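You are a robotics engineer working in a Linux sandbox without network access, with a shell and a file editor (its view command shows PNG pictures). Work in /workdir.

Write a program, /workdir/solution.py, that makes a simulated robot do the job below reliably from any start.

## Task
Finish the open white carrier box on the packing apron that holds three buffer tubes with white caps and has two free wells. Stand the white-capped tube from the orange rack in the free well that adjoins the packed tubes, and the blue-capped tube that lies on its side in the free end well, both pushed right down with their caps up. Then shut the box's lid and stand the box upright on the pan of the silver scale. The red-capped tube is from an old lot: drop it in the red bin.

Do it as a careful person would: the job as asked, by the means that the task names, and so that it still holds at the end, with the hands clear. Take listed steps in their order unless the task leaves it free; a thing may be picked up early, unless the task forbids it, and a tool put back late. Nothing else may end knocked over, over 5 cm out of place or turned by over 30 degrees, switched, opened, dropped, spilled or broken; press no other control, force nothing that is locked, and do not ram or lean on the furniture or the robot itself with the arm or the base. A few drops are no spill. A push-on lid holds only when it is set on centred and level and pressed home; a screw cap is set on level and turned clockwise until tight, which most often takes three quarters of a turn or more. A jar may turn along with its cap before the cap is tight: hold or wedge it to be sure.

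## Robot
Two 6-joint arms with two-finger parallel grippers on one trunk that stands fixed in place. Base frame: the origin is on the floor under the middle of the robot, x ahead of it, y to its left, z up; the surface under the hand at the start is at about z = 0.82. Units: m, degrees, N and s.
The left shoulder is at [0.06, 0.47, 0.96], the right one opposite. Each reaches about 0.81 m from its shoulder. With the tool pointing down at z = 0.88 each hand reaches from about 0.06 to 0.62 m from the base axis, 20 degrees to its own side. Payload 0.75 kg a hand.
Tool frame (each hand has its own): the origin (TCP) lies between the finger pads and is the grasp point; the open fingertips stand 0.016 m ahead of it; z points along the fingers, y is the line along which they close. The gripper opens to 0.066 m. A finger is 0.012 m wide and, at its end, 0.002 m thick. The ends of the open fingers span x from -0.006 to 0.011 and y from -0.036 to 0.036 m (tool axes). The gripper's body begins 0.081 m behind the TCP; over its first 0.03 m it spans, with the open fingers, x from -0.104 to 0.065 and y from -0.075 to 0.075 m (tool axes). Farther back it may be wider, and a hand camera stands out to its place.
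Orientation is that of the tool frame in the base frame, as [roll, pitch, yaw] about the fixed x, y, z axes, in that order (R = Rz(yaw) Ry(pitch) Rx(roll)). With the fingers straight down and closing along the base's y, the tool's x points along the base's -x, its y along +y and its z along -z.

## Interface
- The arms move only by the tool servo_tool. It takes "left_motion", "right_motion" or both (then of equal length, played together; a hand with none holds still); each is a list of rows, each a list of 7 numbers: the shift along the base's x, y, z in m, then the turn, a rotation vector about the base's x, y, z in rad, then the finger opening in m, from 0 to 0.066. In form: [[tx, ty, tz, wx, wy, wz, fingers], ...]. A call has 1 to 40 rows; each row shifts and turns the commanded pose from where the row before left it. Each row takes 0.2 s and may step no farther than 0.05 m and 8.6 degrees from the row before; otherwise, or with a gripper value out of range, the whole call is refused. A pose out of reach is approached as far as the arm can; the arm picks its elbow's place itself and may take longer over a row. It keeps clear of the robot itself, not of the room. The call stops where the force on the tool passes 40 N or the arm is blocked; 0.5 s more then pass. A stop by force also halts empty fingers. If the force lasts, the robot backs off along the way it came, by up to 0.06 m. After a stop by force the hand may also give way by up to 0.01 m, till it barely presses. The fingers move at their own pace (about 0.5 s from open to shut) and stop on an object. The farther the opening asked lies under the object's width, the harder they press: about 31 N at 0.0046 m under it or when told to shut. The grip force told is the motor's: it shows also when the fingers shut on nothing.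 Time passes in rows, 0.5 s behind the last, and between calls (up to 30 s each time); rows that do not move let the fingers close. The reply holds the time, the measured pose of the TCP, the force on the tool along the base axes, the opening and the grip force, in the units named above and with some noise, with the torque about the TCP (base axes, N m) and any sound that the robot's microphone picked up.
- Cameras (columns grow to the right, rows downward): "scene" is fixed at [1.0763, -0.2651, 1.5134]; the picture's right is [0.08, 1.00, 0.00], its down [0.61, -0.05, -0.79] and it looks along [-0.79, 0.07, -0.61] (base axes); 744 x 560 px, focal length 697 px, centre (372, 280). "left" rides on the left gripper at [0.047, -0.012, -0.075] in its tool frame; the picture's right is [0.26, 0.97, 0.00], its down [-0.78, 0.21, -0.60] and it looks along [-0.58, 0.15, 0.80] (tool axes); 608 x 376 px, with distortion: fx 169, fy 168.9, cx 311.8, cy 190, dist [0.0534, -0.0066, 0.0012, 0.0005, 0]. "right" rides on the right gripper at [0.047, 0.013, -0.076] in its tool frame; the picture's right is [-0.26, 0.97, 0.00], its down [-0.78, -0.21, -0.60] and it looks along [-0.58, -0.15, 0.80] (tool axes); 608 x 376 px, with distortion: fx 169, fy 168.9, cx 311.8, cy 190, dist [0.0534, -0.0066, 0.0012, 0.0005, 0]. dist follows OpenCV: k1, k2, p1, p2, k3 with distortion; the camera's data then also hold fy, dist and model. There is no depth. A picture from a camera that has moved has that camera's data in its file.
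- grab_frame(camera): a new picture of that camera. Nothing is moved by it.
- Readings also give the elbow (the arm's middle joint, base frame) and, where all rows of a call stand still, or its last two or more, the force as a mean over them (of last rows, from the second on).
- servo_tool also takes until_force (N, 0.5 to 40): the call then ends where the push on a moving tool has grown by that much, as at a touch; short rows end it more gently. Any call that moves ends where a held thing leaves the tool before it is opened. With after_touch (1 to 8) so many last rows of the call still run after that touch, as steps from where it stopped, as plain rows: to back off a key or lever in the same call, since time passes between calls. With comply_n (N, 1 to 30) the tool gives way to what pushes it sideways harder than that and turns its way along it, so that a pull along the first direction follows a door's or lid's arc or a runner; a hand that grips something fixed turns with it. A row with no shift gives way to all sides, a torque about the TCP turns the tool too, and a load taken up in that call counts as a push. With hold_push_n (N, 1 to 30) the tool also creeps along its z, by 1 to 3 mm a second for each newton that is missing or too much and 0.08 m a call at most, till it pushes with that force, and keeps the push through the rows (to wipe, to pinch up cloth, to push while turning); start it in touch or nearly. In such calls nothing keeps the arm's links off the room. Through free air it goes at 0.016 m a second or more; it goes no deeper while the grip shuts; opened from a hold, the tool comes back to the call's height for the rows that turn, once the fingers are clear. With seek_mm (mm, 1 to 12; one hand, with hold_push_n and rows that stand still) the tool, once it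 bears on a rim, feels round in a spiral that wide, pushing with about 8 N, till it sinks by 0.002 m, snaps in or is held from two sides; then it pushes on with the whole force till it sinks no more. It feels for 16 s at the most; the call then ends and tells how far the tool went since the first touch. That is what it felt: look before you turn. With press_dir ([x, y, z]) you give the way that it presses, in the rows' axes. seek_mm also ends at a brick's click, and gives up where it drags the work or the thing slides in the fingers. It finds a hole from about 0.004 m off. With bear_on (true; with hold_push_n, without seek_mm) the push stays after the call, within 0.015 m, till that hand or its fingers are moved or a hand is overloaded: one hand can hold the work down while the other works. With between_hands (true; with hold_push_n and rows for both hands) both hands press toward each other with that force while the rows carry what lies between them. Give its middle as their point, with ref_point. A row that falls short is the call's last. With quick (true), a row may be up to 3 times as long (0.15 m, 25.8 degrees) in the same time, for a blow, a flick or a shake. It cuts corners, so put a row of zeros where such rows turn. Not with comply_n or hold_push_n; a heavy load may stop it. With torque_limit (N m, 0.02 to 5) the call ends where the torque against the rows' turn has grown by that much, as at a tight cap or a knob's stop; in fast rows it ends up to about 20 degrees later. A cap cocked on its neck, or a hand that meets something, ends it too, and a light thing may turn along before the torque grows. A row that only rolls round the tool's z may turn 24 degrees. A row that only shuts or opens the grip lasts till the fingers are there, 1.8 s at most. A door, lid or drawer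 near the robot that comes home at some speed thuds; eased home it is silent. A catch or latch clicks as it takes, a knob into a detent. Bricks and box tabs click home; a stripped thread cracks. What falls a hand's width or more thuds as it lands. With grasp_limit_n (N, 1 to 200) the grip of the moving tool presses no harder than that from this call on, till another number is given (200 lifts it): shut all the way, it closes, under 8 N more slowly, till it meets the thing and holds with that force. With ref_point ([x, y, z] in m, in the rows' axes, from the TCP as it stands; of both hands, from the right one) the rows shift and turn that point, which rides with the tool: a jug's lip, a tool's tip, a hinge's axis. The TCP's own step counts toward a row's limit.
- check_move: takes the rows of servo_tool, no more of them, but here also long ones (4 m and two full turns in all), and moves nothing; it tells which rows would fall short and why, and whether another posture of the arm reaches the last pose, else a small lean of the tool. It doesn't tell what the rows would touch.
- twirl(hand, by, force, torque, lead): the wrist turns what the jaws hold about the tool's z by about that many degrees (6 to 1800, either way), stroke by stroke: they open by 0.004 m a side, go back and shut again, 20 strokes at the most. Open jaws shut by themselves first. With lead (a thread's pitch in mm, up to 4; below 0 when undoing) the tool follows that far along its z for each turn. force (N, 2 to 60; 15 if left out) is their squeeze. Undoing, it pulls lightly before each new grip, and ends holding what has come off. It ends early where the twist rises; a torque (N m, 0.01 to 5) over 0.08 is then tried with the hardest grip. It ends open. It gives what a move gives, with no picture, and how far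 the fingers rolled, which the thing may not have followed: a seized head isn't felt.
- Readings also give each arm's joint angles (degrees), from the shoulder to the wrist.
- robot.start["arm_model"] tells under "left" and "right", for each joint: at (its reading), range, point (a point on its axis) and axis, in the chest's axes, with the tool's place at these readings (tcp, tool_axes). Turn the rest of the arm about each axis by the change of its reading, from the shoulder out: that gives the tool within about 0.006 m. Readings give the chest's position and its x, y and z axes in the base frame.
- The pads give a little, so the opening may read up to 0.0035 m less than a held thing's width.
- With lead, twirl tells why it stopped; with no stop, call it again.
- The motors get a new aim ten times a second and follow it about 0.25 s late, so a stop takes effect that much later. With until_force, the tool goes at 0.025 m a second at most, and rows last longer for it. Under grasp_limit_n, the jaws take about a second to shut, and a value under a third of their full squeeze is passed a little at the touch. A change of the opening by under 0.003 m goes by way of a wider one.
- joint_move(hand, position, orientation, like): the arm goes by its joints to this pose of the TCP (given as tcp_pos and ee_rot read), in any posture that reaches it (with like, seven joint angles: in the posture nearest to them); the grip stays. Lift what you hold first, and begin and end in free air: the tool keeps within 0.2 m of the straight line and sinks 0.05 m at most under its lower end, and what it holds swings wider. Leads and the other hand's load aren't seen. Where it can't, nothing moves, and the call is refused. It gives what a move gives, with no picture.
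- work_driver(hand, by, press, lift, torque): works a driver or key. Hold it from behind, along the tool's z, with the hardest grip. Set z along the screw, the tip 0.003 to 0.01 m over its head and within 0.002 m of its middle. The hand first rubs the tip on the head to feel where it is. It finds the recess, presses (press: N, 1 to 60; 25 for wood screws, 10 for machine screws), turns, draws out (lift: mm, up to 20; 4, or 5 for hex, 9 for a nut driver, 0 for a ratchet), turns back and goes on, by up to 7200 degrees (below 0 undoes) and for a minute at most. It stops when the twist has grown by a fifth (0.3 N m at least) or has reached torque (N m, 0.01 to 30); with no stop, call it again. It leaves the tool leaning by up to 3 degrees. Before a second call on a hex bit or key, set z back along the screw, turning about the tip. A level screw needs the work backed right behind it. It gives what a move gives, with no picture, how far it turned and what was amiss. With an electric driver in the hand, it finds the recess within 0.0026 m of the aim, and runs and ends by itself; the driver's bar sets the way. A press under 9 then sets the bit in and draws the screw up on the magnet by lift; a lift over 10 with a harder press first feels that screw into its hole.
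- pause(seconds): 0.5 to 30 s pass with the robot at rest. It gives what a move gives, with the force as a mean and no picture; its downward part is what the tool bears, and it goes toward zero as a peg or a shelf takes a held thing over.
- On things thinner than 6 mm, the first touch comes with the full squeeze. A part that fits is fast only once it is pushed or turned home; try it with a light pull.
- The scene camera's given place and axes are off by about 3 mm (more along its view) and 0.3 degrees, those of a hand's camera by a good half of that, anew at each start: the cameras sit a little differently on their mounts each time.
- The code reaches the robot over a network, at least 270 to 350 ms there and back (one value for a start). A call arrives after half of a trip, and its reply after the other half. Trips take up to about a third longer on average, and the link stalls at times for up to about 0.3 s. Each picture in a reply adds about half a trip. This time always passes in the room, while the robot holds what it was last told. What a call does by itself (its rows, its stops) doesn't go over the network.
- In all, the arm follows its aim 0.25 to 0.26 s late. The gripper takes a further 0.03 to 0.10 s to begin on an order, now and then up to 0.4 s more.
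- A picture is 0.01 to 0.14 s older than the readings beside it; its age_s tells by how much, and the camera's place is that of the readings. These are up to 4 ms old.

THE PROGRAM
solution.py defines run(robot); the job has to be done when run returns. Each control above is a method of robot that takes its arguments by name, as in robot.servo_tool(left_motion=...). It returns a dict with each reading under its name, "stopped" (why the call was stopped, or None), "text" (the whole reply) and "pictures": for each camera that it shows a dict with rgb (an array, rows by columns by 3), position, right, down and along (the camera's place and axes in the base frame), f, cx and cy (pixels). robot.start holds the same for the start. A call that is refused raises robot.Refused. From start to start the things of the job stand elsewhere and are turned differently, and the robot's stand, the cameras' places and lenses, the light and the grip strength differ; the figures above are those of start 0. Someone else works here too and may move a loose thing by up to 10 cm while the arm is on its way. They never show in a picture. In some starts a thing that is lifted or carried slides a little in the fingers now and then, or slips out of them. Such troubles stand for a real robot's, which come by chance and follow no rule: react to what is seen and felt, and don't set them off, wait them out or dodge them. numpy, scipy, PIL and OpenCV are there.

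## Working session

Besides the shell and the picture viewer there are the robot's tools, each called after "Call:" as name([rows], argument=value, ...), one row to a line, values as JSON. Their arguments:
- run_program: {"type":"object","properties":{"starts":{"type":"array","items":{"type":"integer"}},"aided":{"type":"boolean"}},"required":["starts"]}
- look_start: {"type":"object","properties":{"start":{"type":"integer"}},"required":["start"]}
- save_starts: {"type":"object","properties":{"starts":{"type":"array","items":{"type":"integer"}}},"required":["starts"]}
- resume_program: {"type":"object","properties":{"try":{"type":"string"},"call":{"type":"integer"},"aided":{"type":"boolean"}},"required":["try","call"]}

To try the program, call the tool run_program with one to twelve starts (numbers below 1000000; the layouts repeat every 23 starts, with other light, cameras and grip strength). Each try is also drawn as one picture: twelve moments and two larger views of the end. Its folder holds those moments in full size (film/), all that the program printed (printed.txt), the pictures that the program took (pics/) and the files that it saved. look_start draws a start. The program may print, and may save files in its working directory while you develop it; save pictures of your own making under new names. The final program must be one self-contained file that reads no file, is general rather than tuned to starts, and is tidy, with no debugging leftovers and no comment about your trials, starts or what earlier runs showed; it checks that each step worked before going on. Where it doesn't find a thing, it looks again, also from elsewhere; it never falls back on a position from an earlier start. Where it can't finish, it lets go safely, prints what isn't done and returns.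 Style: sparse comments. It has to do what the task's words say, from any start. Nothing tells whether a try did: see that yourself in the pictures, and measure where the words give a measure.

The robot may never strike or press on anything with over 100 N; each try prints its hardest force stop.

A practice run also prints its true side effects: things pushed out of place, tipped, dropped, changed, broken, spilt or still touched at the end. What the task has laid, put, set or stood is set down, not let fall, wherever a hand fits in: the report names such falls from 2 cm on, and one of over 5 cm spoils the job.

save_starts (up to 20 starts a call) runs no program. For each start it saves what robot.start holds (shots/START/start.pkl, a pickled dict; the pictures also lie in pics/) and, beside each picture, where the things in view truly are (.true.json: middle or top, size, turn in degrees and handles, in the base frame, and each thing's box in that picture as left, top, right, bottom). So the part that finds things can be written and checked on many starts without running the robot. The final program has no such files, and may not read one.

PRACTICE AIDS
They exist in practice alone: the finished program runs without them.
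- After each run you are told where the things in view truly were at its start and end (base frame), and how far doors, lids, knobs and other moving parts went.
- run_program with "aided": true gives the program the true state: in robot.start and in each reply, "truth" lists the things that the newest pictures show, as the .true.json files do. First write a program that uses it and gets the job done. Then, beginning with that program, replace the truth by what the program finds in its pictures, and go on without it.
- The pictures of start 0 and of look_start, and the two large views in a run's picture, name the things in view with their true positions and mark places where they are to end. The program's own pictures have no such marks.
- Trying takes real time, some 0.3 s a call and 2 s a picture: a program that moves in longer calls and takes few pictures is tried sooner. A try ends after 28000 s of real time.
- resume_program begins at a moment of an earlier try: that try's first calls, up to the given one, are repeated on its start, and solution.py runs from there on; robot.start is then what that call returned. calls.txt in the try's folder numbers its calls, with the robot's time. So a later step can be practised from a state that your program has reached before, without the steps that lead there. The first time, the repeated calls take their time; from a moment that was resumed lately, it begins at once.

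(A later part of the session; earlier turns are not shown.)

View /workdir/v/a.png

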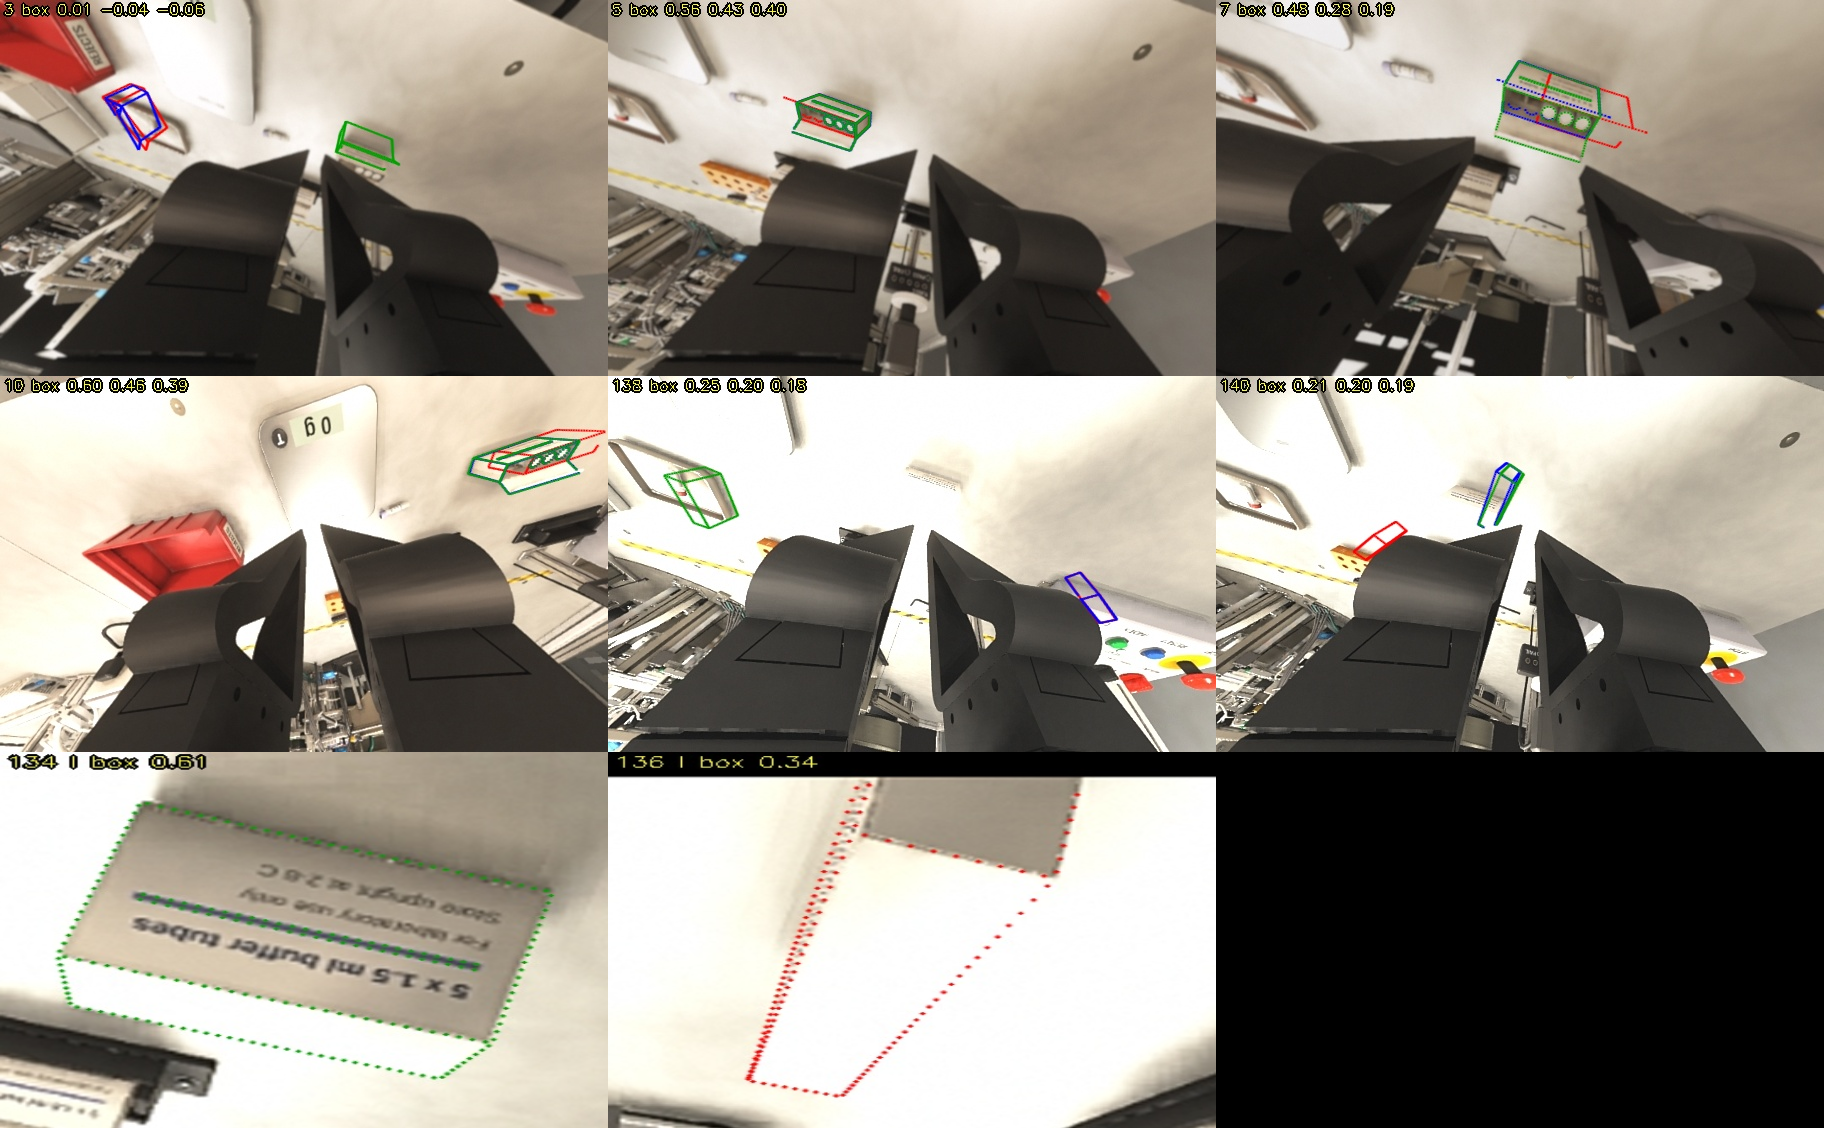

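```bash
cd /workdir && wc -l parts/*.py tools/*.py && cat parts/a_geom.py parts/b_view.py parts/b_zfit.py
```

```text
   119 parts/a_geom.py
    85 parts/b_view.py
   216 parts/b_zfit.py
   187 parts/b_zshapes.py
   244 parts/c_arm.py
    99 parts/d_world.py
   182 parts/e_rig.py
   207 parts/f_find.py
   436 parts/g_job.py
    11 tools/dead.py
    14 tools/dead2.py
    11 tools/dead3.py
    54 tools/dev.py
     4 tools/ed.py
    66 tools/env.py
    21 tools/err0.py
    28 tools/fitplay.py
    11 tools/mont.py
    22 tools/rec.py
     8 tools/sim.py
    21 tools/tab.py
     9 tools/tr.py
    43 tools/tracing.py
  2098 total
"""Packs two tubes into a carrier box, shuts it, stands it on the scale and bins the old tube."""
from collections import namedtuple
from contextlib import suppress
from itertools import product

import cv2
import numpy as np
from scipy.spatial import cKDTree
from scipy.spatial.transform import Rotation

MM = 0.001
X, Y, Z = np.eye(3)


class Failed(Exception):
    """A step could not be done."""


class Unreachable(Failed):
    """No arm has a good way to a place."""


class Missing(Failed):
    """A thing was looked for everywhere in vain."""


class Lost(Failed):
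    """A thing is not where it was thought to be."""

    def __init__(self, name):
        super().__init__(f"the {name} is not where it was")
        self.name = name


# ---------------------------------------------------------------- geometry

def unit(v):
    v = np.asarray(v, float)
    return v / np.maximum(np.linalg.norm(v, axis=-1, keepdims=True), 1e-12)


def norm(v):
    return float(np.linalg.norm(v))


def turn(w):
    return cv2.Rodrigues(np.asarray(w, float))[0]


def about(axis, degrees):
    return turn(unit(axis) * np.radians(degrees))


def rotvec(R):
    return Rotation.from_matrix(R).as_rotvec()


def angle(a, b):
    return float(np.degrees(np.arccos(np.clip(unit(a) @ unit(b), -1, 1))))


def heading(v):
    return float(np.degrees(np.arctan2(v[1], v[0])))


def wrap(degrees):
    return (degrees + 180) % 360 - 180


def aligning(a, b):
    """The shortest rotation that takes direction a to direction b."""
    return about(np.cross(a, b), angle(a, b))


class Pose:
    def __init__(self, p=(0, 0, 0), R=None):
        self.p = np.array(p, float)
        self.R = np.eye(3) if R is None else np.array(R, float)

    def __matmul__(self, other):
        if isinstance(other, Pose):
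            return Pose(self.R @ other.p + self.p, self.R @ other.R)
        return np.asarray(other, float) @ self.R.T + self.p

    @property
    def inv(self):
        return Pose(-self.R.T @ self.p, self.R.T)

    @property
    def yaw(self):
        return heading(self.R[:, 0])

    def shifted(self, d):
        return Pose(self.p + d, self.R)

    def nudged(self, d):
        """Shifted by d[:3] and turned by d[3:], both in its own axes."""
        return self @ Pose(d[:3], turn(d[3:]))

    def minus(self, other):
        d = other.inv @ self
        return np.r_[d.p, rotvec(d.R)]

    def toward(self, other, share):
        return self.nudged(other.minus(self) * share)


def flat(x, y, z, yaw):
    return Pose((x, y, z), about(Z, yaw))


def tool_axes(head, lean, roll=0.0):
    """Fingers leaning from straight down toward a heading; at roll 0 the camera is beneath them."""
    return about(Z, head) @ about(Y, -lean) @ np.diag([-1.0, 1.0, -1.0]) @ about(Z, roll)


def holding(R, place, point):
    """The pose with these axes that has one of its points at a place."""
    return Pose(place - R @ point, R)


# ---------------------------------------------------------------- pictures

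GREY, BLUE, RED, ORANGE = range(4)


class View:
    """A picture with its camera; `pose` may be corrected once something known is seen."""

    def __init__(self, picture):
        self.rgb = np.asarray(picture["rgb"])
        self.height, self.width = self.rgb.shape[:2]
        axes = np.array([picture["right"], picture["down"], picture["along"]]).T
        self.pose = Pose(picture["position"], Rotation.from_matrix(axes).as_matrix())
        self.f = np.array([picture["f"], picture.get("fy", picture["f"])])
        self.centre = np.array([picture["cx"], picture["cy"]]) - 0.5
        self.dist = np.array(picture.get("dist", np.zeros(5)), float)
        self.free = np.ones((self.height, self.width), np.uint8)
        image = cv2.GaussianBlur(self.rgb.astype(np.float32), (0, 0), 0.6)
        r, g, b = cv2.split(np.log(image + 25))
        grey = np.log(image.mean(axis=2) + 25)
        self.channels = [grey, 2 * (b - (r + g) / 2), r - g - np.abs(g - b), (r + g) / 2 - b]
        self._slopes = {}

    def project(self, points, pose=None):
        c = (pose or self.pose).inv @ points
        xy = c[..., :2] / np.maximum(c[..., 2:], 1e-4)
        x, y = xy[..., 0], xy[..., 1]
        r2 = np.minimum(x * x + y * y, 5.5)
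        k1, k2, p1, p2, k3 = self.dist
        bent = xy * (1 + r2 * (k1 + r2 * (k2 + r2 * k3)))[..., None]
        x, y = np.clip(x, -2.4, 2.4), np.clip(y, -2.4, 2.4)
        bent += np.stack([2 * p1 * x * y + p2 * (r2 + 2 * x * x), p1 * (r2 + 2 * y * y) + 2 * p2 * x * y], -1)
        return np.clip(bent * self.f + self.centre, -3000, 3000)

    def ray(self, pixels):
        pixels = np.asarray(pixels, float)
        xy = ((pixels - self.centre) / self.f).reshape(-1, 1, 2)
        xy = cv2.undistortPoints(xy, np.eye(3), self.dist).reshape(pixels.shape)
        return unit(np.concatenate([xy, np.ones_like(xy[..., :1])], -1) @ self.pose.R.T)

    def onto(self, pixels, z):
        ray = self.ray(pixels)
        return self.pose.p + ray * (z - self.pose.p[2]) / np.minimum(ray[..., 2:], -1e-3)

    def sees(self, pixels, margin=2):
        u, v = np.round(pixels[..., 0]).astype(int), np.round(pixels[..., 1]).astype(int)
        inside = (u >= margin) & (u < self.width - margin) & (v >= margin) & (v < self.height - margin)
        return inside & (self.free[np.clip(v, 0, self.height - 1), np.clip(u, 0, self.width - 1)] > 0)

    def spots(self, channel, size, contrast):
        """Every other pixel in patches under a size that stand out in a channel; darker ones if the contrast is negative."""
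        image = cv2.GaussianBlur(self.channels[channel], (0, 0), 1) * np.sign(contrast)
        raised = cv2.morphologyEx(image, cv2.MORPH_TOPHAT, np.ones((size, size), np.uint8))
        return 2.0 * np.argwhere(((raised > abs(contrast)) & (self.free > 0))[::2, ::2])[:, ::-1]

    def contrast(self, places, radius, channel, sign=1, rank=-2):
        """By how much each place stands out from a level circle around it; from all but a sample of it, by default."""
        image = cv2.GaussianBlur(self.channels[channel], (0, 0), 0.7) * sign
        around = self.project(places[:, None] + ring(0 * Z, radius, n=12)[:, :3])
        rivals = np.sort(np.where(self.sees(around, 0), sample(image, around), -9))[:, rank]
        return sample(image, self.project(places[:, None]))[:, 0] - rivals

    def slopes(self, blur):
        """Each channel's slope, scaled toward unit length where it is strong."""
        if blur not in self._slopes:
            soft = [cv2.GaussianBlur(c, (0, 0), blur) for c in self.channels]
            slope = np.array([np.dstack([cv2.Sobel(c, -1, 1, 0), cv2.Sobel(c, -1, 0, 1)]) / 8 for c in soft])
            size = np.linalg.norm(slope, axis=-1, keepdims=True)
            self._slopes[blur] = slope / (size + 0.02 / blur) * self.free[..., None]
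        return self._slopes[blur]


def cover(mask, pixels, value, margin):
    hull = cv2.convexHull(np.round(pixels).astype(np.int32))
    cv2.fillConvexPoly(mask, hull, value)
    cv2.polylines(mask, [hull], True, value, 2 * margin + 1)


def sample(image, pixels, method=cv2.INTER_LINEAR):
    pixels = np.asarray(pixels, np.float32)
    grid = pixels.reshape(-1, pixels.shape[-2] if pixels.ndim > 1 else 1, 2)
    out = cv2.remap(image, grid, None, method, borderMode=cv2.BORDER_REPLICATE)
    return out.reshape(pixels.shape[:-1] + image.shape[2:])


# ---------------------------------------------------------------- fitting shapes to edges
# An edge sample is a row: point, tangent, direction of its brighter side (or 0), channel, weight,
# and the weight with which it is missed if the picture lacks it.

def edge_rows(points, tangents, bright=None, channel=GREY, weight=1.0, due=1.0):
    rows = np.zeros((len(points), 12))
    rows[:, :3], rows[:, 3:6], rows[:, 9:] = points, unit(tangents), (channel, weight, due * weight)
    if bright is not None:
        rows[:, 6:9] = bright
    return rows


def segment(a, b, *look, step=2.5 * MM, **more):
    a, b = np.asarray(a, float), np.asarray(b, float)
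    n = max(2, round(norm(b - a) / step))
    return edge_rows(a + np.outer((np.arange(n) + 0.5) / n, b - a), b - a, *look, **more)


def ring(centre, radius, outward=0, n=16, **look):
    """A level circle; outward is 1 if it is brighter outside, -1 if inside."""
    a = np.arange(n) * 2 * np.pi / n
    spokes = np.c_[np.cos(a), np.sin(a), 0 * a]
    return edge_rows(centre + radius * spokes, np.cross(Z, spokes), outward * spokes, **look)


def clear_of_plates(rows, eye, plates):
    """The samples that no plate (corner, side, side) hides from the eye."""
    sight, keep = eye - rows[:, :3], np.ones(len(rows), bool)
    for corner, u, v in plates:
        n = np.cross(u, v)
        s = (corner - rows[:, :3]) @ n / (sight @ n + 1e-18)
        hit = rows[:, :3] + s[:, None] * sight - corner
        a, b = hit @ u / (u @ u), hit @ v / (v @ v)
        keep &= ~((s * np.linalg.norm(sight, axis=1) > 1.5 * MM) & (s < 1) & (a > 0) & (a < 1) & (b > 0) & (b < 1))
    return rows[keep]


def projected(view, pose, rows):
    """Pixels, picture normals and polarities of the samples."""
    points = rows[:, :3]
    at, along, toward = view.project(pose @ np.array([points, points + 0.2 * MM * rows[:, 3:6], points + 0.2 * MM * rows[:, 6:9]]))
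    normal = unit((along - at)[:, ::-1] * (-1, 1))
    return at, normal, np.sign(((toward - at) * normal).sum(1))


def in_picture(view, pose, rows):
    """The samples that are in sight, and their projection."""
    at, normal, polarity = projected(view, pose, rows)
    ahead = (view.pose.inv @ (pose @ rows[:, :3]))[:, 2] > 0.015
    keep = view.sees(at, 3) & ahead
    return rows[keep], at[keep], normal[keep], polarity[keep]


def pixel_jacobian(view, pose, points):
    base = view.project(pose @ points)
    return np.stack([(view.project(pose.nudged(1e-5 * e) @ points) - base) / 1e-5 for e in np.eye(6)], -1)


def find_edges(view, rows, at, normal, polarity, reach):
    """Offset along the normal of the likeliest edge near each sample, and its strength (0 to 1)."""
    steps = np.arange(-reach - 1.5, reach + 1.6, 0.5)
    profile = np.zeros((len(rows), len(steps)), np.float32)
    tangent = normal[:, ::-1] * (1, -1)
    for channel in np.unique(rows[:, 9]).astype(int):
        m = rows[:, 9] == channel
        line = at[m, None] + steps[:, None] * normal[m, None]
        profile[m] = sum(sample(view.channels[channel], line + s * tangent[m, None], cv2.INTER_CUBIC) for s in (-1, 0, 1)) / 3
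    slope = profile[:, 2:] - profile[:, :-2]
    slope = np.where(polarity[:, None] == 0, np.abs(slope), slope * polarity[:, None])
    left, mid, right, steps = slope[:, :-2], slope[:, 1:-1], slope[:, 2:], steps[2:-2]
    strength = np.maximum(mid, 0) / (np.abs(mid) + 0.03)
    merit = np.where((mid >= left) & (mid >= right), np.sqrt(np.maximum(mid, 0)), 0) * np.exp(-(steps / reach) ** 2)
    i, best = np.arange(len(rows)), merit.argmax(1)
    l, m, r = left[i, best], mid[i, best], right[i, best]
    offset = steps[best] + 0.25 * np.clip((l - r) / np.minimum(l - 2 * m + r, -1e-6), -1, 1)
    return offset, np.where(merit[i, best] > 0, strength[i, best], 0)


class Fit:
    def __init__(self, pose, cov, score, seen, cost):
        self.pose, self.cov, self.score, self.seen, self.cost = pose, cov, score, seen, cost
        self.merit = score - 0.006 * cost


def fit(shape, views, prior, cov, begin=None, reaches=(4, 3, 2, 1.5, 1.5)):
    """Moves a shape from its prior pose onto the edges in the views."""
    pose, known = begin or prior, np.linalg.inv(cov)
    for reach in reaches:
        J, offsets, weights, wanted = [np.zeros((0, 6))], [[]], [[]], 1e-9
        for view in views:
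            rows, at, normal, polarity = in_picture(view, pose, shape(pose.inv @ view.pose.p))
            if len(rows):
                offset, strength = find_edges(view, rows, at, normal, polarity, reach)
                J.append(np.einsum("ni,nij->nj", normal, pixel_jacobian(view, pose, rows[:, :3])))
                offsets.append(offset)
                weights.append(strength * rows[:, 10])
                wanted += rows[:, 11].sum()
        J, offsets, weights = np.vstack(J), np.concatenate(offsets), np.concatenate(weights)
        d, pull = np.zeros(6), prior.minus(pose)
        for width in np.linspace(reach, 0.3 * reach, 4):
            w = weights / (1 + ((offsets - J @ d) / width) ** 2) ** 2
            info = J.T @ (w[:, None] * J) + known
            d = np.linalg.solve(info, J.T @ (w * offsets) + known @ pull)
        pose = pose.nudged(d)
    score = (weights * np.exp(-((offsets - J @ d) / 0.9) ** 2)).sum() / max(wanted, 12)
    away = pose.minus(prior)
    return Fit(pose, np.linalg.inv(info), score, wanted, away @ known @ away)


def agreement(view, rows, pixels, normal, polarity, blur):
    """How well the picture's slopes suit the samples, for many trial placings at once."""
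    u = np.clip(pixels[..., 0] + 0.5, 0, view.width - 1).astype(int)
    v = np.clip(pixels[..., 1] + 0.5, 0, view.height - 1).astype(int)
    slope = view.slopes(blur)[rows[:, 9].astype(int), v, u]
    across = slope[..., 0] * normal[:, 0] + slope[..., 1] * normal[:, 1]
    across = np.where(polarity == 0, np.abs(across), np.maximum(across * polarity, 0))
    return across ** 2 @ rows[:, 10]


def search(shape, views, prior, cov, tries=16000, keep=6):
    """Like fit, but first tries poses from all over the prior."""
    random, root, known = np.random.default_rng(0), np.linalg.cholesky(cov), np.linalg.inv(cov)
    sights = [(view, *in_picture(view, prior, shape(prior.inv @ view.pose.p))) for view in views]
    sights = [(view, *[a[::1 + len(a) // 130] for a in rest]) for view, *rest in sights if len(rest[0])]
    if not sights:
        return Fit(prior, cov, 0.0, 0.0, 0.0)
    J = np.concatenate([pixel_jacobian(view, prior, rows[:, :3]) for view, rows, *_ in sights]).reshape(-1, 6)
    motion = J.T @ J / len(J)

    def rate(nudges, blur):
        turns, total = Rotation.from_rotvec(nudges[:, 3:]).as_matrix(), 0
        for view, rows, _, normal, polarity in sights:
            pixels = view.project(prior @ (rows[:, :3] @ turns.transpose(0, 2, 1) + nudges[:, None, :3]))
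            total += agreement(view, rows, pixels, normal, polarity, blur)
        return total / sum(s[1][:, 10].sum() for s in sights) - 0.002 * (nudges @ known * nudges).sum(1)

    def peaks(nudges, scores, n, apart):
        found = []
        while len(found) < n and scores.max() > -9:
            found.append(nudges[scores.argmax()])
            d = nudges - found[-1]
            scores = np.where((d @ motion * d).sum(1) < apart ** 2, -9, scores)
        return np.array(found)

    nudges = random.standard_normal((tries, 6)) @ root.T * 1.15
    nudges = peaks(nudges, np.concatenate([rate(part, 2.0) for part in np.array_split(nudges, 8)]), 5 * keep, 3)
    for size in (1.2, 0.6):
        near = np.linalg.cholesky(np.linalg.inv(motion / size ** 2 + 4 * known))
        trials = nudges[:, None] + np.vstack([np.zeros(6), random.standard_normal((60, 6)) @ near.T])
        scores = rate(trials.reshape(-1, 6), 1.2).reshape(len(nudges), -1)
        nudges = trials[np.arange(len(nudges)), scores.argmax(1)]
    fits = [fit(shape, views, prior, cov, prior.nudged(d), (3, 2, 1.5)) for d in peaks(nudges, scores.max(1), keep, 2)]
    best = max(fits, key=lambda f: f.merit)
    return fit(shape, views, prior, cov, best.pose, (2.5, 2, 1.5, 1.5))


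def clutter(view, shape, pose):
    """How busy the picture is right around a shape, from 0 to 1."""
    inside = np.zeros_like(view.free)
    at = projected(view, pose, shape(pose.inv @ view.pose.p))[0]
    cv2.fillConvexPoly(inside, cv2.convexHull(np.round(at).astype(np.int32)), 1)
    apart = cv2.distanceTransform(1 - inside, cv2.DIST_L2, 3)
    around = view.slopes(1.6)[GREY][(apart > 4) & (apart < 14) & (view.free > 0)]
    return float((around ** 2).sum() / max(len(around), 1))


def hunt(view, shape, rest, spot, pixels, keep=8):
    """Fits of a shape that rests like `rest` at any heading, with a spot of it at one of the pixels; best first."""
    level, trials = (rest @ spot)[2], []
    tiles = (pixels // (view.f[0] / 8)) @ (1000, 1)
    for tile in np.unique(tiles):
        choices = pixels[tiles == tile]
        centre, yaw = choices.mean(0), 0.0
        middle, places = view.onto(centre, level), view.onto(choices, level)
        while yaw < 360:
            R = about(Z, yaw) @ rest.R
            pose = Pose(middle - R @ spot, R)
            rows = shape(pose.inv @ view.pose.p)
            rows = rows[::1 + len(rows) // 70]
            at, normal, polarity = projected(view, pose, rows)
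            scores = agreement(view, rows, at + (choices - centre)[:, None], normal, polarity, 1.6) / rows[:, 10].sum()
            trials.append((scores.max(), Pose(places[scores.argmax()] - R @ spot, R)))
            yaw += np.clip(500 / np.ptp(at, axis=0).max(), 5, 15)
    picked = []
    for _, pose in sorted(trials, key=lambda trial: -trial[0]):
        if len(picked) < 4 * keep and all(norm(pose.p - p.p) > 0.01 or norm(rotvec(pose.R @ p.R.T)) > 0.6 for p in picked):
            picked.append(pose)
    cov = level_spread(rest, [0.003, 0.003, 0.002], [1, 1, 5])

    def ranked(fits):
        for found in fits:
            unseen = 1 - found.seen / shape(found.pose.inv @ view.pose.p)[:, 11].sum()
            found.merit -= 0.4 * clutter(view, shape, found.pose) + 0.6 * max(unseen - 0.15, 0)
        return sorted(fits, key=lambda found: -found.merit)

    fits = ranked([fit(shape, [view], pose, cov, reaches=(3, 2, 1.5)) for pose in picked])
    return ranked([search(shape, [view], found.pose, cov, 1200, 2) for found in fits[:keep]])


def level_spread(pose, shift, degrees):
    """A covariance given along the base's axes, in the axes of a pose."""
    axes = np.kron(np.eye(2), pose.R)
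    return axes.T @ spread(shift, degrees) @ axes


def spread(shift, degrees):
    """Covariance of a pose in its own axes."""
    return np.diag(np.r_[np.ones(3) * shift, np.radians(np.ones(3) * degrees)] ** 2 + 1e-12)


def carrier(source, target):
    """Takes a small motion of a frame to that of another frame that is rigid with it."""
    d = target.inv @ source
    return np.block([[d.R, np.cross(d.p, d.R.T).T], [np.zeros((3, 3)), d.R]])
```

```bash
cd /workdir && cat parts/b_zshapes.py parts/c_arm.py parts/d_world.py
```

```text
# ---------------------------------------------------------------- the things
# The carrier's frame: origin under its middle, x toward the hinge, y toward the packed end.

BENCH = 0.82
THINGS = RACK, SCALE, BIN, BOX, SPARE, WHITE_TUBE, BLUE_TUBE, RED_TUBE = (
    "rack", "scale", "bin", "box", "spare box", "white-capped tube", "blue-capped tube", "red-capped tube")
BOX_X, BOX_Y, BOX_TOP, CARD = 11 * MM, 40 * MM, 51 * MM, 0.6 * MM
PITCH, WELL_FLOOR, WELL_MOUTH = 15 * MM, 2 * MM, 32.5 * MM
LID, FLAP = 22 * MM, 11 * MM
TUBE, CAP, CAP_R, BODY_R = 47 * MM, 9 * MM, 6.5 * MM, 5.25 * MM
STRIPE = (28.7 * MM, 1.8 * MM, 32.8 * MM)


def lid_axes(lid):
    a = np.radians(lid)
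    return np.array([-np.cos(a), 0, np.sin(a)]), np.array([-np.sin(a), 0, -np.cos(a)])


def box_plates(lid):
    a, b, h = BOX_X - CARD / 2, BOX_Y - CARD / 2, BOX_TOP
    out, inward = lid_axes(lid)
    hinge = np.array([BOX_X, -b, h])
    return [(np.array([-a, -b, 0]), 2 * b * Y, h * Z), (np.array([a, -b, 0]), 2 * b * Y, h * Z),
            (np.array([-a, -b, 0]), 2 * a * X, h * Z), (np.array([-a, b, 0]), 2 * a * X, h * Z),
            (hinge, 2 * b * Y, LID * out), (hinge + LID * out, 2 * b * Y, FLAP * inward)]


def cap_rings(tubes):
    return [ring((0, (2 - i) * PITCH, WELL_FLOOR + TUBE), 6.2 * MM, -1, 14) for i in range(tubes)]


def box_shape(tubes, lid=120.0):
    a, b, h, c = BOX_X, BOX_Y, BOX_TOP, CARD
    level, thick, reach = STRIPE
    rim = [segment((c - a, c - b, h), (c - a, b - c, h), -X)]
    rim += [segment((c - a, s * (b - c), h), (a - c, s * (b - c), h), s * Y, step=1.5 * MM) for s in (-1, 1)]
    stripe = [segment((-a, -reach, level + s * thick / 2), (-a, reach, level + s * thick / 2), -s * Z, BLUE, 0.7)
              for s in (-1, 1)]

    def shape(eye):
        front, back, ends = eye[0] < -a, eye[0] > a, [eye[1] < -b, eye[1] > b]
        parts = (rim + cap_rings(tubes) if lid > 45 else []) + (stripe if eye[0] < -a - 0.25 * norm(eye - level * Z) else [])
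        for sx, side in ((-1, front), (1, back)):
            if side:
                parts.append(segment((sx * a, -b, 0), (sx * a, b, 0), weight=0.6))
            for sy, end in zip((-1, 1), ends):
                if side or end:
                    parts.append(segment((sx * a, sy * b, 0), (sx * a, sy * b, h), weight=0.7))
        for sy, end in zip((-1, 1), ends):
            if end:
                parts.append(segment((-a, sy * b, 0), (a, sy * b, 0), weight=0.6))
        out, _ = lid_axes(lid)
        corners = [np.array([a, s * b, h]) for s in (-1, 1)]
        parts += [segment(p, p + LID * out, weight=0.4) for p in corners]
        parts.append(segment(corners[0] + LID * out, corners[1] + LID * out, weight=0.4))
        if lid <= 45 or back:
            parts.append(segment(*corners, weight=0.4))
        return clear_of_plates(np.vstack(parts), eye, box_plates(lid))

    return shape


def spare_shape(eye):
    """The other box, by the black fixture that it stands in."""
    parts, wall = [segment((-BOX_X, -BOX_Y, BOX_TOP), (-BOX_X, BOX_Y, BOX_TOP), weight=0.5)], 0.021 * Z
    for out, along, inner in ((21.5 * MM * X, 66.5 * MM * Y, BOX_X * X), (66.5 * MM * Y, 21.5 * MM * X, BOX_Y * Y)):
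        for s in (-1, 1):
            near = (eye - s * out) @ (s * out) > 0
            middle, side = s * out - 0.006 * Z * near, (BOX_X, BOX_Y, 0) - inner
            parts.append(segment(middle - along, middle + along, s * out + (eye - middle) * near, step=5 * MM))
            if near:
                parts.append(segment(s * inner + wall - side, s * inner + wall + side, Z, weight=1.5))
    parts.append(segment((0.022, -BOX_Y, 0.07), (0.022, BOX_Y, 0.07), weight=0.3))
    parts += [segment((s * BOX_X, t * BOX_Y, 0.022), (s * BOX_X, t * BOX_Y, BOX_TOP), weight=0.5) for s in (-1, 1) for t in (-1, 1)]
    return clear_of_plates(np.vstack(parts), eye, box_plates(120)[:5])


# A tube's frame: origin in the middle of its cap, z away from its tip. The label's blue band goes only part way round.
TIP, BAND = (CAP / 2 - TUBE) * Z, -28.8 * MM * Z


def tube_shape(channel=None, upright=False):
    """The cap's colour is in the channel; a white cap that stands upright is brightest on top."""
    look = {} if channel is None else {"channel": channel}

    def shape(eye):
        across = unit(eye * (1, 1, 0))
        side, parts = np.cross(Z, across), []
        for radius, low, high, cap in ((BODY_R, TIP, -CAP / 2 * Z, False), (CAP_R, -CAP / 2 * Z, CAP / 2 * Z, True)):
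            near = min(radius / norm(eye[:2]), 0.9)
            for s in (-1, 1):
                out = radius * (near * across + s * np.sqrt(1 - near ** 2) * side)
                parts.append(segment(out + low, out + high, -out if cap and look else None,
                                     step=(1.2 if cap else 2) * MM, **(look if cap else {})))
        lit = upright and not look and unit(eye)[2] > 0.25
        for radius, level, up, cap in ((BODY_R, TIP[2], -1, False), (CAP_R, -CAP / 2, -1, True), (CAP_R, CAP / 2, 1, True)):
            if lit and up > 0:
                parts.append(ring(level * Z, 6.2 * MM, -1, 24))
                continue
            rows = ring(level * Z, radius, n=24, **(look if cap else {}))
            rows[:, 6:9] = -up * Z * bool(cap and look)
            far = (eye[2] - level) * up > 0 and (up > 0 or not cap)
            parts.append(rows[rows[:, :3] @ across / radius * (-1 if far else 1) > 0.3])
        for s in (-1, 1):
            rows = ring(BAND + s * 1.1 * MM * Z, BODY_R, n=24, channel=BLUE, due=0.25)
            rows[:, 6:9] = -s * Z
            parts.append(rows[rows[:, :3] @ across > 0.4 * BODY_R])
        return np.vstack(parts)

    return shape


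RACK_X, RACK_Y, RACK_TOP = 68 * MM, 29 * MM, 22 * MM
RACK_HOLES = np.array([(26 * MM * i, 13 * MM * j, RACK_TOP) for i in range(-2, 3) for j in (-1, 1)])


def rack_shape(eye):
    parts = [ring(hole, 6.3 * MM, 1, 8, weight=0.7) for hole in RACK_HOLES]
    for out, along in ((RACK_X * X, RACK_Y * Y), (RACK_Y * Y, RACK_X * X)):
        for out in (out, -out):
            level = 0 * Z if (eye - out) @ out > 0 else RACK_TOP * Z
            parts.append(segment(out - along + level, out + along + level, -out - (eye - level) * (level[2] == 0),
                                 ORANGE, step=5 * MM))
    return np.vstack(parts)


# The scale's frame: x away from its display.
SCALE_X, SCALE_Y, SCALE_TOP, PAN = 77 * MM, 69.5 * MM, 18 * MM, np.array([18, 0, 18]) * MM


def scale_shape(eye):
    r, up = 19 * MM, SCALE_TOP * Z
    parts = [ring(up + np.array([-58, -45, 2]) * MM, 9 * MM, 1, 12)]
    for s in (-1, 1):
        parts += [segment(up + (r - SCALE_X, s * SCALE_Y, 0), up + (SCALE_X - r, s * SCALE_Y, 0), step=6 * MM),
                  segment(up + (s * SCALE_X, r - SCALE_Y, 0), up + (s * SCALE_X, SCALE_Y - r, 0), step=6 * MM),
                  segment(up + (-0.058 + s * 0.012, -0.03, 0), up + (-0.058 + s * 0.012, 0.03, 0), step=6 * MM),
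                  segment(up + (-0.07, s * 0.03, 0), up + (-0.046, s * 0.03, 0), step=6 * MM)]
        for t in (-1, 1):
            arc = ring(up + (s * (SCALE_X - r), t * (SCALE_Y - r), 0), r, n=20)
            parts.append(arc[(s * arc[:, 4] > 0.1) & (-t * arc[:, 3] > 0.1)])
    return np.vstack(parts)


# The bin's frame: y away from its low end.
BIN_CORNERS = np.array([(i * x, j * y, z) for x, y, z in ((46, 65, 0), (48.5, 67.5, 68)) for i in (-1, 1) for j in (-1, 1)]) * MM


def bin_shape(eye):
    middle = BIN_CORNERS.mean(0)
    sight = (BIN_CORNERS - eye) @ aligning(Z, middle - eye)
    outline = BIN_CORNERS[cv2.convexHull((sight[:, :2] / sight[:, 2:]).astype(np.float32), returnPoints=False)[:, 0]]
    return np.vstack([segment(a, b, 2 * middle - a - b, RED, step=7 * MM) for a, b in zip(outline, np.roll(outline, 1, 0))
                      if min(a[2], b[2]) == 0 or max(a[1], b[1]) > 0])


# A finger's inner face in the tool's x and z, and its thickness there.
FINGER = np.array([[-2, 16, 2], [8.5, 16, 2], [19, -20, 12], [30, -52, 19], [26, -60, 19], [-16, -60, 19],
                   [-17, -52, 19], [-10, -20, 12]]) * MM


def finger_corners(width, side):
    x, z, thick = FINGER.T
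    return np.vstack([np.c_[x, side * (width / 2 + t), z] for t in (0 * thick, thick)])


def finger_shape(width):
    parts = []
    for s in (-1, 1):
        low, high, low_back, high_back = np.array(
            [(-1.3, 0, 16), (8.3, 0, 16), (-11.1, 2.4 * s, -14), (14.4, 13.6 * s, -14)]) * MM + s * width / 2 * Y
        parts += [segment(low, high, Z - s * Y, step=1.4 * MM), segment(low, low_back, -X - s * Y, step=3.2 * MM),
                  segment(high, high_back, X, step=3.2 * MM)]
    return lambda eye: np.vstack(parts)


def block_points(low, high, step=0.02):
    axes = [np.linspace(a, b, int((b - a) / step) + 2) for a, b in zip(low, high)]
    return np.stack(np.meshgrid(*axes), -1).reshape(-1, 3)


HAND_PARTS = [block_points(np.array(low) * MM, np.array(high) * MM) for low, high in (
    ((-22, -75, -125), (30, 75, -81)), ((35, -24, -100), (65, 24, -75)),
    ((-104, -23, -125), (-25, 23, -81)), ((-35, -35, -235), (35, 35, -130)))]
HAND_BODY = np.vstack(HAND_PARTS)


# ---------------------------------------------------------------- arms

JOINTS = [0, 1, 3, 4, 5, 6]
OPEN = 0.066


class Chain:
    """Forward and inverse kinematics of one arm."""

    def __init__(self, start, side):
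        model, chest = start["arm_model"][side], np.array(start["chest position"])
        self.at = np.radians(model["at"])[JOINTS]
        self.low, self.high = np.radians(model["range"])[JOINTS].T
        self.points = np.array(model["point"])[JOINTS] + chest
        self.axes = unit(np.array(model["axis"])[JOINTS])
        self.tool = Pose(model["tcp"] + chest, Rotation.from_matrix(np.array(model["tool_axes"]).T).as_matrix())
        self.shoulder, self.wrist = self.points[1], self.tool.inv @ self.points[4]
        self.stretch = norm(self.points[2] - self.shoulder) + norm(self.points[4] - self.points[2])

    def links(self, q):
        R, t, axes, points = np.eye(3), np.zeros(3), [], []
        for axis, point, change in zip(self.axes, self.points, q - self.at):
            axes.append(R @ axis)
            points.append(R @ point + t)
            step = turn(axis * change)
            R, t = R @ step, t + R @ (point - step @ point)
        return Pose(t, R) @ self.tool, np.array(axes), np.array(points)

    def jacobian(self, q):
        now, axes, points = self.links(q)
        return np.vstack([np.cross(axes, now.p - points).T, axes.T])

    def forward(self, q):
        return self.links(q)[0]

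    def inverse(self, goal, q, steps=40):
        """Joint angles near q for a pose, or None."""
        for _ in range(steps):
            now, axes, points = self.links(q)
            miss = np.r_[goal.p - now.p, 0.3 * rotvec(goal.R @ now.R.T)]
            if norm(miss) < 2e-6:
                return q
            J = np.vstack([np.cross(axes, now.p - points).T, 0.3 * axes.T])
            d = np.linalg.solve(J.T @ J + (1e-7 + 0.02 * miss @ miss) * np.eye(6), J.T @ miss)
            q = q + d * min(1.0, 0.5 / np.abs(d).max())
        return q if norm(miss) < 2e-4 else None

    def solve(self, goal):
        """Joint angles for a pose with the elbow up and the wrist unflipped, or None."""
        wrist = goal @ self.wrist - self.shoulder
        if not 0.2 < norm(wrist) < self.stretch:
            return None
        q = np.radians([0, 25, 70, 0, 60, 0])
        q[0] = self.at[0] + np.radians(wrap(heading(wrist) - heading(self.points[4] - self.shoulder)))
        twist = self.forward(q).R.T @ goal.R
        q[5] = np.arctan2(twist[1, 0] - twist[0, 1], twist[0, 0] + twist[1, 1])
        q = self.inverse(goal, q)
        if q is None:
            return None
        if np.sin(q[4]) < 0:
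            q = q * (1, 1, 1, 1, -1, 1) + (0, 0, 0, np.pi, 0, np.pi)
        q = np.radians(wrap(np.degrees(q)))
        return q if self.strain(q) < np.inf else None

    def strain(self, q):
        """How near the joints are to their ends, to full stretch and to a straight wrist."""
        spare = np.degrees(np.r_[q - self.low, self.high - q, 2.4 - abs(q[3]), q[4], q[2]])
        least, plenty = np.r_[[4] * 13, 10, 32], np.r_[[20] * 13, 28, 68]
        cost = np.r_[[1] * 14, 5] @ np.maximum((plenty - spare) / (plenty - least), 0) ** 2
        return cost if (spare > least).all() else np.inf


class Play:
    """Learns by how much each joint's command must lead it: friction, sag and a drifting rest.

    The last six states are the error in the commanded pose that the program keeps track of."""

    def __init__(self):
        self.state = np.radians(np.r_[0.2, 1.05, 0.45, 0.22, 0.22, 0.25, 0, 2.4, 0.8, 2, 1.5, 0, np.zeros(12)])
        self.cov = np.diag(np.radians(np.r_[0.08, 0.25, 0.15, 0.1, 0.1, 0.12, 0, 0.8, 0.8, 1.5, 1.5, 0, [0.1] * 6, [0] * 6]) ** 2)
        self.doubt_command(0.01, 1.5)

    def doubt_command(self, shift, degrees):
        self.cov[18:, :] = self.cov[:, 18:] = 0
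        self.cov[18:, 18:] = spread(shift, degrees)

    def lead(self, J, way):
        return self.state[:6] * way + self.state[6:12] * J[2] + self.state[12:18]

    def learn(self, J, R, lag, way, travel):
        self.cov[12:18, 12:18] += np.diag(np.radians(0.02 + 0.004 * np.degrees(travel) * np.ones(6)) ** 2)
        inverse = J.T @ np.linalg.inv(J @ J.T + 1e-5 * np.eye(6))
        H = np.hstack([np.diag(way), np.diag(J[2]), np.eye(6), inverse[:, :3], inverse[:, 3:] @ R])
        noise = np.diag(np.where(way == 0, self.state[:6], 0) ** 2 + np.radians(0.05) ** 2)
        noise = noise + inverse @ spread(0.5 * MM, 0.14) @ inverse.T
        gain = self.cov @ H.T @ np.linalg.inv(H @ self.cov @ H.T + noise)
        self.state += gain @ (lag - self.lead(J, way))
        self.cov -= gain @ H @ self.cov
        self.state[:6] = np.maximum(self.state[:6], np.radians(0.03))
        error, self.state[18:] = self.state[18:].copy(), 0
        return error


class Arm:
    """Goals are true poses of the tool; joint angles are always those that the motors read."""

    def __init__(self, rig, side):
        self.rig, self.world, self.side, self.camera = rig, rig.world, side, side + " camera"
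        self.chain, self.play, self.opening = Chain(rig.state, side), Play(), OPEN
        self.q = np.radians(self.value("joint angles"))[JOINTS]
        self.world.add_arm(self)
        self.sense()
        self.mount = self.chain.forward(self.q).inv @ View(rig.state["pictures"][side]).pose
        self.world.put(self.camera, self.mount, spread([0.0012, 0.0012, 0.0018], 0.2), side)
        self.command = self.chain.forward(self.q)
        self.learn(self.q, np.zeros(6), 0.0)

    def value(self, name):
        return np.array(self.rig.state[f"{self.side}_{name}"])

    @property
    def tool(self):
        return self.world.pose(self.side)

    @property
    def width(self):
        return float(self.value("grip_width"))

    @property
    def load(self):
        return next((name for name in THINGS if self.world.parent.get(name) == self.side), None)

    def sense(self):
        """Takes the joint angles from the last reply, refined by the finer reading of the tool's place."""
        coarse = np.radians(self.value("joint angles"))[JOINTS]
        J, miss = self.chain.jacobian(coarse)[:3], self.value("tcp_pos") - self.chain.forward(coarse).p
        q = coarse + J.T @ np.linalg.solve(J @ J.T + 1e-3 * np.eye(3), miss)
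        self.world.loosen(self.side, q - self.q)
        self.q = q

    def tool_at(self, q):
        return self.chain.forward(q + self.world.offsets(self.side, q)) @ self.world.value[self.side]

    def joints(self, goal, near=None):
        goal = goal @ self.world.value[self.side].inv
        q = self.chain.solve(goal) if near is None else self.chain.inverse(goal, near + self.world.offsets(self.side, near))
        return None if q is None else q - self.world.offsets(self.side, q - self.world.offsets(self.side, q))

    def send(self, poses, opening=None, **options):
        if opening is not None:
            self.opening = float(np.clip(opening, 0.0, OPEN))
        rows = []
        for pose in poses:
            d, w = pose.p - self.command.p, rotvec(pose.R @ self.command.R.T)
            n = int(max(norm(d) / 0.049, np.degrees(norm(w)) / 8.4)) + 1
            rows += [[*map(float, np.r_[d, w] / n), self.opening]] * n
            self.command = pose
        for i in range(0, len(rows), 40):
            self.rig.state = self.rig.robot.servo_tool(**{f"{self.side}_motion": rows[i:i + 40]}, **options)
            for arm in self.rig.arms.values():
                arm.sense()
            if self.rig.state["stopped"]:
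                STOP(self)
                self.command = self.chain.forward(self.q)
                self.play.doubt_command(0.4 * MM, 0.1)
                break
        if self.load and self.opening == 0 and self.width < 0.005:
            raise Lost(self.release(spread(0.03, 20)))
        return not self.rig.state["stopped"]

    def release(self, cov):
        """Notes that the hand no longer holds its load."""
        name = self.load
        self.world.attach(name, None, cov)
        return name

    def learn(self, aim, way, travel):
        error = self.play.learn(self.chain.jacobian(self.q), self.command.R, aim - self.q, way, travel)
        self.command = Pose(self.command.p - error[:3], self.command.R @ turn(-error[3:]))

    def follow(self, path, opening=None, free=True, **options):
        """Runs through joint angles, each command leading by the joint's play; at the end it lets the joints rest."""
        start = before = self.q
        aims, way = [], np.zeros(6)
        for q in path:
            J = self.chain.jacobian(q)
            moving = np.abs(q - before) > np.radians(0.025)
            way = np.where(moving, np.sign(q - before), way)
            if not aims:
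                aims.append(before + self.play.lead(J, 0.7 * way))
            aims.append(q + self.play.lead(J, way))
            before = np.where(moving, q, before)
        aim = aims[-1]
        aims += [aim] * 2 + [q + self.play.lead(J, 0.15 * way)] * free
        done = self.send([self.chain.forward(q) for q in aims], opening, **options)
        if done and free:
            went = self.q - start
            sure = (np.abs(went) > np.radians(0.12)) & ((np.sign(went) == way) | (np.abs(went) > 0.05))
            self.learn(np.where(sure, aim, aims[-1]), np.where(sure, way, 0), np.abs(went).max())
        return done

    def line(self, goal, step=0.02, begin=None):
        """Joint angles along the straight way to a pose, or None."""
        q = self.q if begin is None else begin
        begin, path = self.tool_at(q), []
        d = goal.minus(begin)
        n = int(max(norm(d[:3]) / step, np.degrees(norm(d[3:])) / 6)) + 1
        for i in range(1, n + 1):
            q = self.joints(begin.toward(goal, i / n), q)
            if q is None or (q < self.chain.low).any() or (q > self.chain.high).any():
                return None
            path.append(q)
        return path

    def sweep(self, begin, goal):
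        """Joint angles along the straight way in joint space."""
        poses = [self.chain.forward(begin + (goal - begin) * s) for s in np.linspace(0, 1, 9)]
        steps = np.array([b.minus(a) for a, b in zip(poses, poses[1:])])
        n = int(8 * max(np.linalg.norm(steps[:, :3], axis=1).max() / 0.03,
                        np.degrees(np.linalg.norm(steps[:, 3:], axis=1).max()) / 7.5,
                        np.degrees(np.abs(goal - begin).max()) / 80)) + 1
        return [begin + (goal - begin) * i / n for i in range(1, n + 1)]

    def move(self, goal, step=0.02, **options):
        path = self.line(goal, step)
        if path is None:
            raise Unreachable(f"the {self.side} arm does not reach")
        return self.follow(path, **options)

    def settle(self, goal, within, tries=4, point=(0, 0, 0)):
        """Moves until a point of the tool is where the goal has it, within so much along each base axis."""
        for _ in range(tries):
            miss = self.tool @ point - goal @ point
            MISS(self, miss)
            if (np.abs(miss) < within).all():
                return True
            self.move(goal, 0.008)
        return bool((np.abs(self.tool @ point - goal @ point) < within).all())

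    def grip(self, opening, **options):
        self.send([self.command] * 3, opening, **options)
        return self.width


# ---------------------------------------------------------------- where everything is

SLACK = np.radians([0.08, 0.12, 0.12, 0.4, 0.35, 0.3])


class World:
    """A Kalman filter over a tree of frames: the things, the cameras and the errors in the arms' readings."""

    def __init__(self):
        self.value, self.parent, self.arms, self.stale, self.cov = {}, {}, {}, set(), np.zeros((0, 0))

    def slot(self, name):
        first = 6 * list(self.value).index(name)
        return slice(first, first + 6)

    def put(self, name, value, cov, parent=None):
        if name not in self.value:
            self.cov = np.pad(self.cov, (0, 6))
        self.value[name], self.parent[name] = value, parent
        self.stale.discard(name)
        own = self.slot(name)
        self.cov[own, :] = self.cov[:, own] = 0
        self.cov[own, own] = cov

    def forget(self, name):
        self.stale.add(name)

    def knows(self, name):
        return name is None or (name in self.value and name not in self.stale and self.knows(self.parent[name]))

    def add_arm(self, arm):
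        self.arms[arm.side] = arm
        for part, size in (("zero", np.radians([1.2, 1, 1, 3, 2.5, 3])), ("slack", SLACK),
                           ("sag", np.radians([0.01, 1.5, 1.5, 4, 4, 0.01]))):
            self.put((arm.side, part), np.zeros(6), np.diag(size ** 2))
        self.put(arm.side, Pose(), spread(0.001, 0.2))

    def loosen(self, side, turned):
        own, kept = self.slot((side, "slack")), np.exp(-np.abs(turned) / 0.25)
        self.value[side, "slack"] *= kept
        self.cov[own, :] *= kept[:, None]
        self.cov[:, own] *= kept
        self.cov[own, own] += np.diag((1 - kept ** 2) * SLACK ** 2)

    def blur(self, name, cov):
        self.cov[self.slot(name), self.slot(name)] += cov

    def offsets(self, side, q):
        lever = self.arms[side].chain.jacobian(q)[2]
        return self.value[side, "zero"] + self.value[side, "slack"] + self.value[side, "sag"] * lever

    def place(self, name):
        """A frame's pose, and how it depends on the states."""
        H = np.zeros((6, len(self.cov)))
        if name is None:
            return Pose(), H
        if name in self.arms:
            chain, q = self.arms[name].chain, self.arms[name].q
            base, J = chain.forward(q + self.offsets(name, q)), chain.jacobian(q)
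            motion = np.vstack([base.R.T @ J[:3], base.R.T @ J[3:]])
            for part, lever in (("zero", 1), ("slack", 1), ("sag", J[2])):
                H[:, self.slot((name, part))] = motion * lever
        else:
            base, H = self.place(self.parent[name])
        pose = base @ self.value[name]
        H = carrier(base, pose) @ H
        H[:, self.slot(name)] += np.eye(6)
        return pose, H

    def pose(self, name):
        return self.place(name)[0]

    def between(self, name, other):
        """A frame's pose in another one, and how it depends on the states."""
        (pose, H), (base, G) = self.place(name), self.place(other)
        return base.inv @ pose, H - carrier(base, pose) @ G

    def doubt(self, name, other=None):
        H = self.between(name, other)[1]
        return H @ self.cov @ H.T

    def attach(self, name, parent, cov):
        """Lets a frame ride on another one from now on."""
        (pose, H), own = self.between(name, parent), self.slot(name)
        change = np.eye(len(self.cov))
        change[own] = H
        self.value[name], self.parent[name], self.cov = pose, parent, change @ self.cov @ change.T
        self.blur(name, cov)

    def revise(self, H, before, shift, after):
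        """Takes in that H times the states, known with covariance `before`, is off by `shift`."""
        gain = self.cov @ H.T @ np.linalg.inv(before)
        self.cov = self.cov - gain @ (before - after) @ gain.T
        self.cov = (self.cov + self.cov.T) / 2
        for name, d in zip(list(self.value), (gain @ shift).reshape(-1, 6)):
            value = self.value[name]
            self.value[name] = value.nudged(d) if isinstance(value, Pose) else value + d
```

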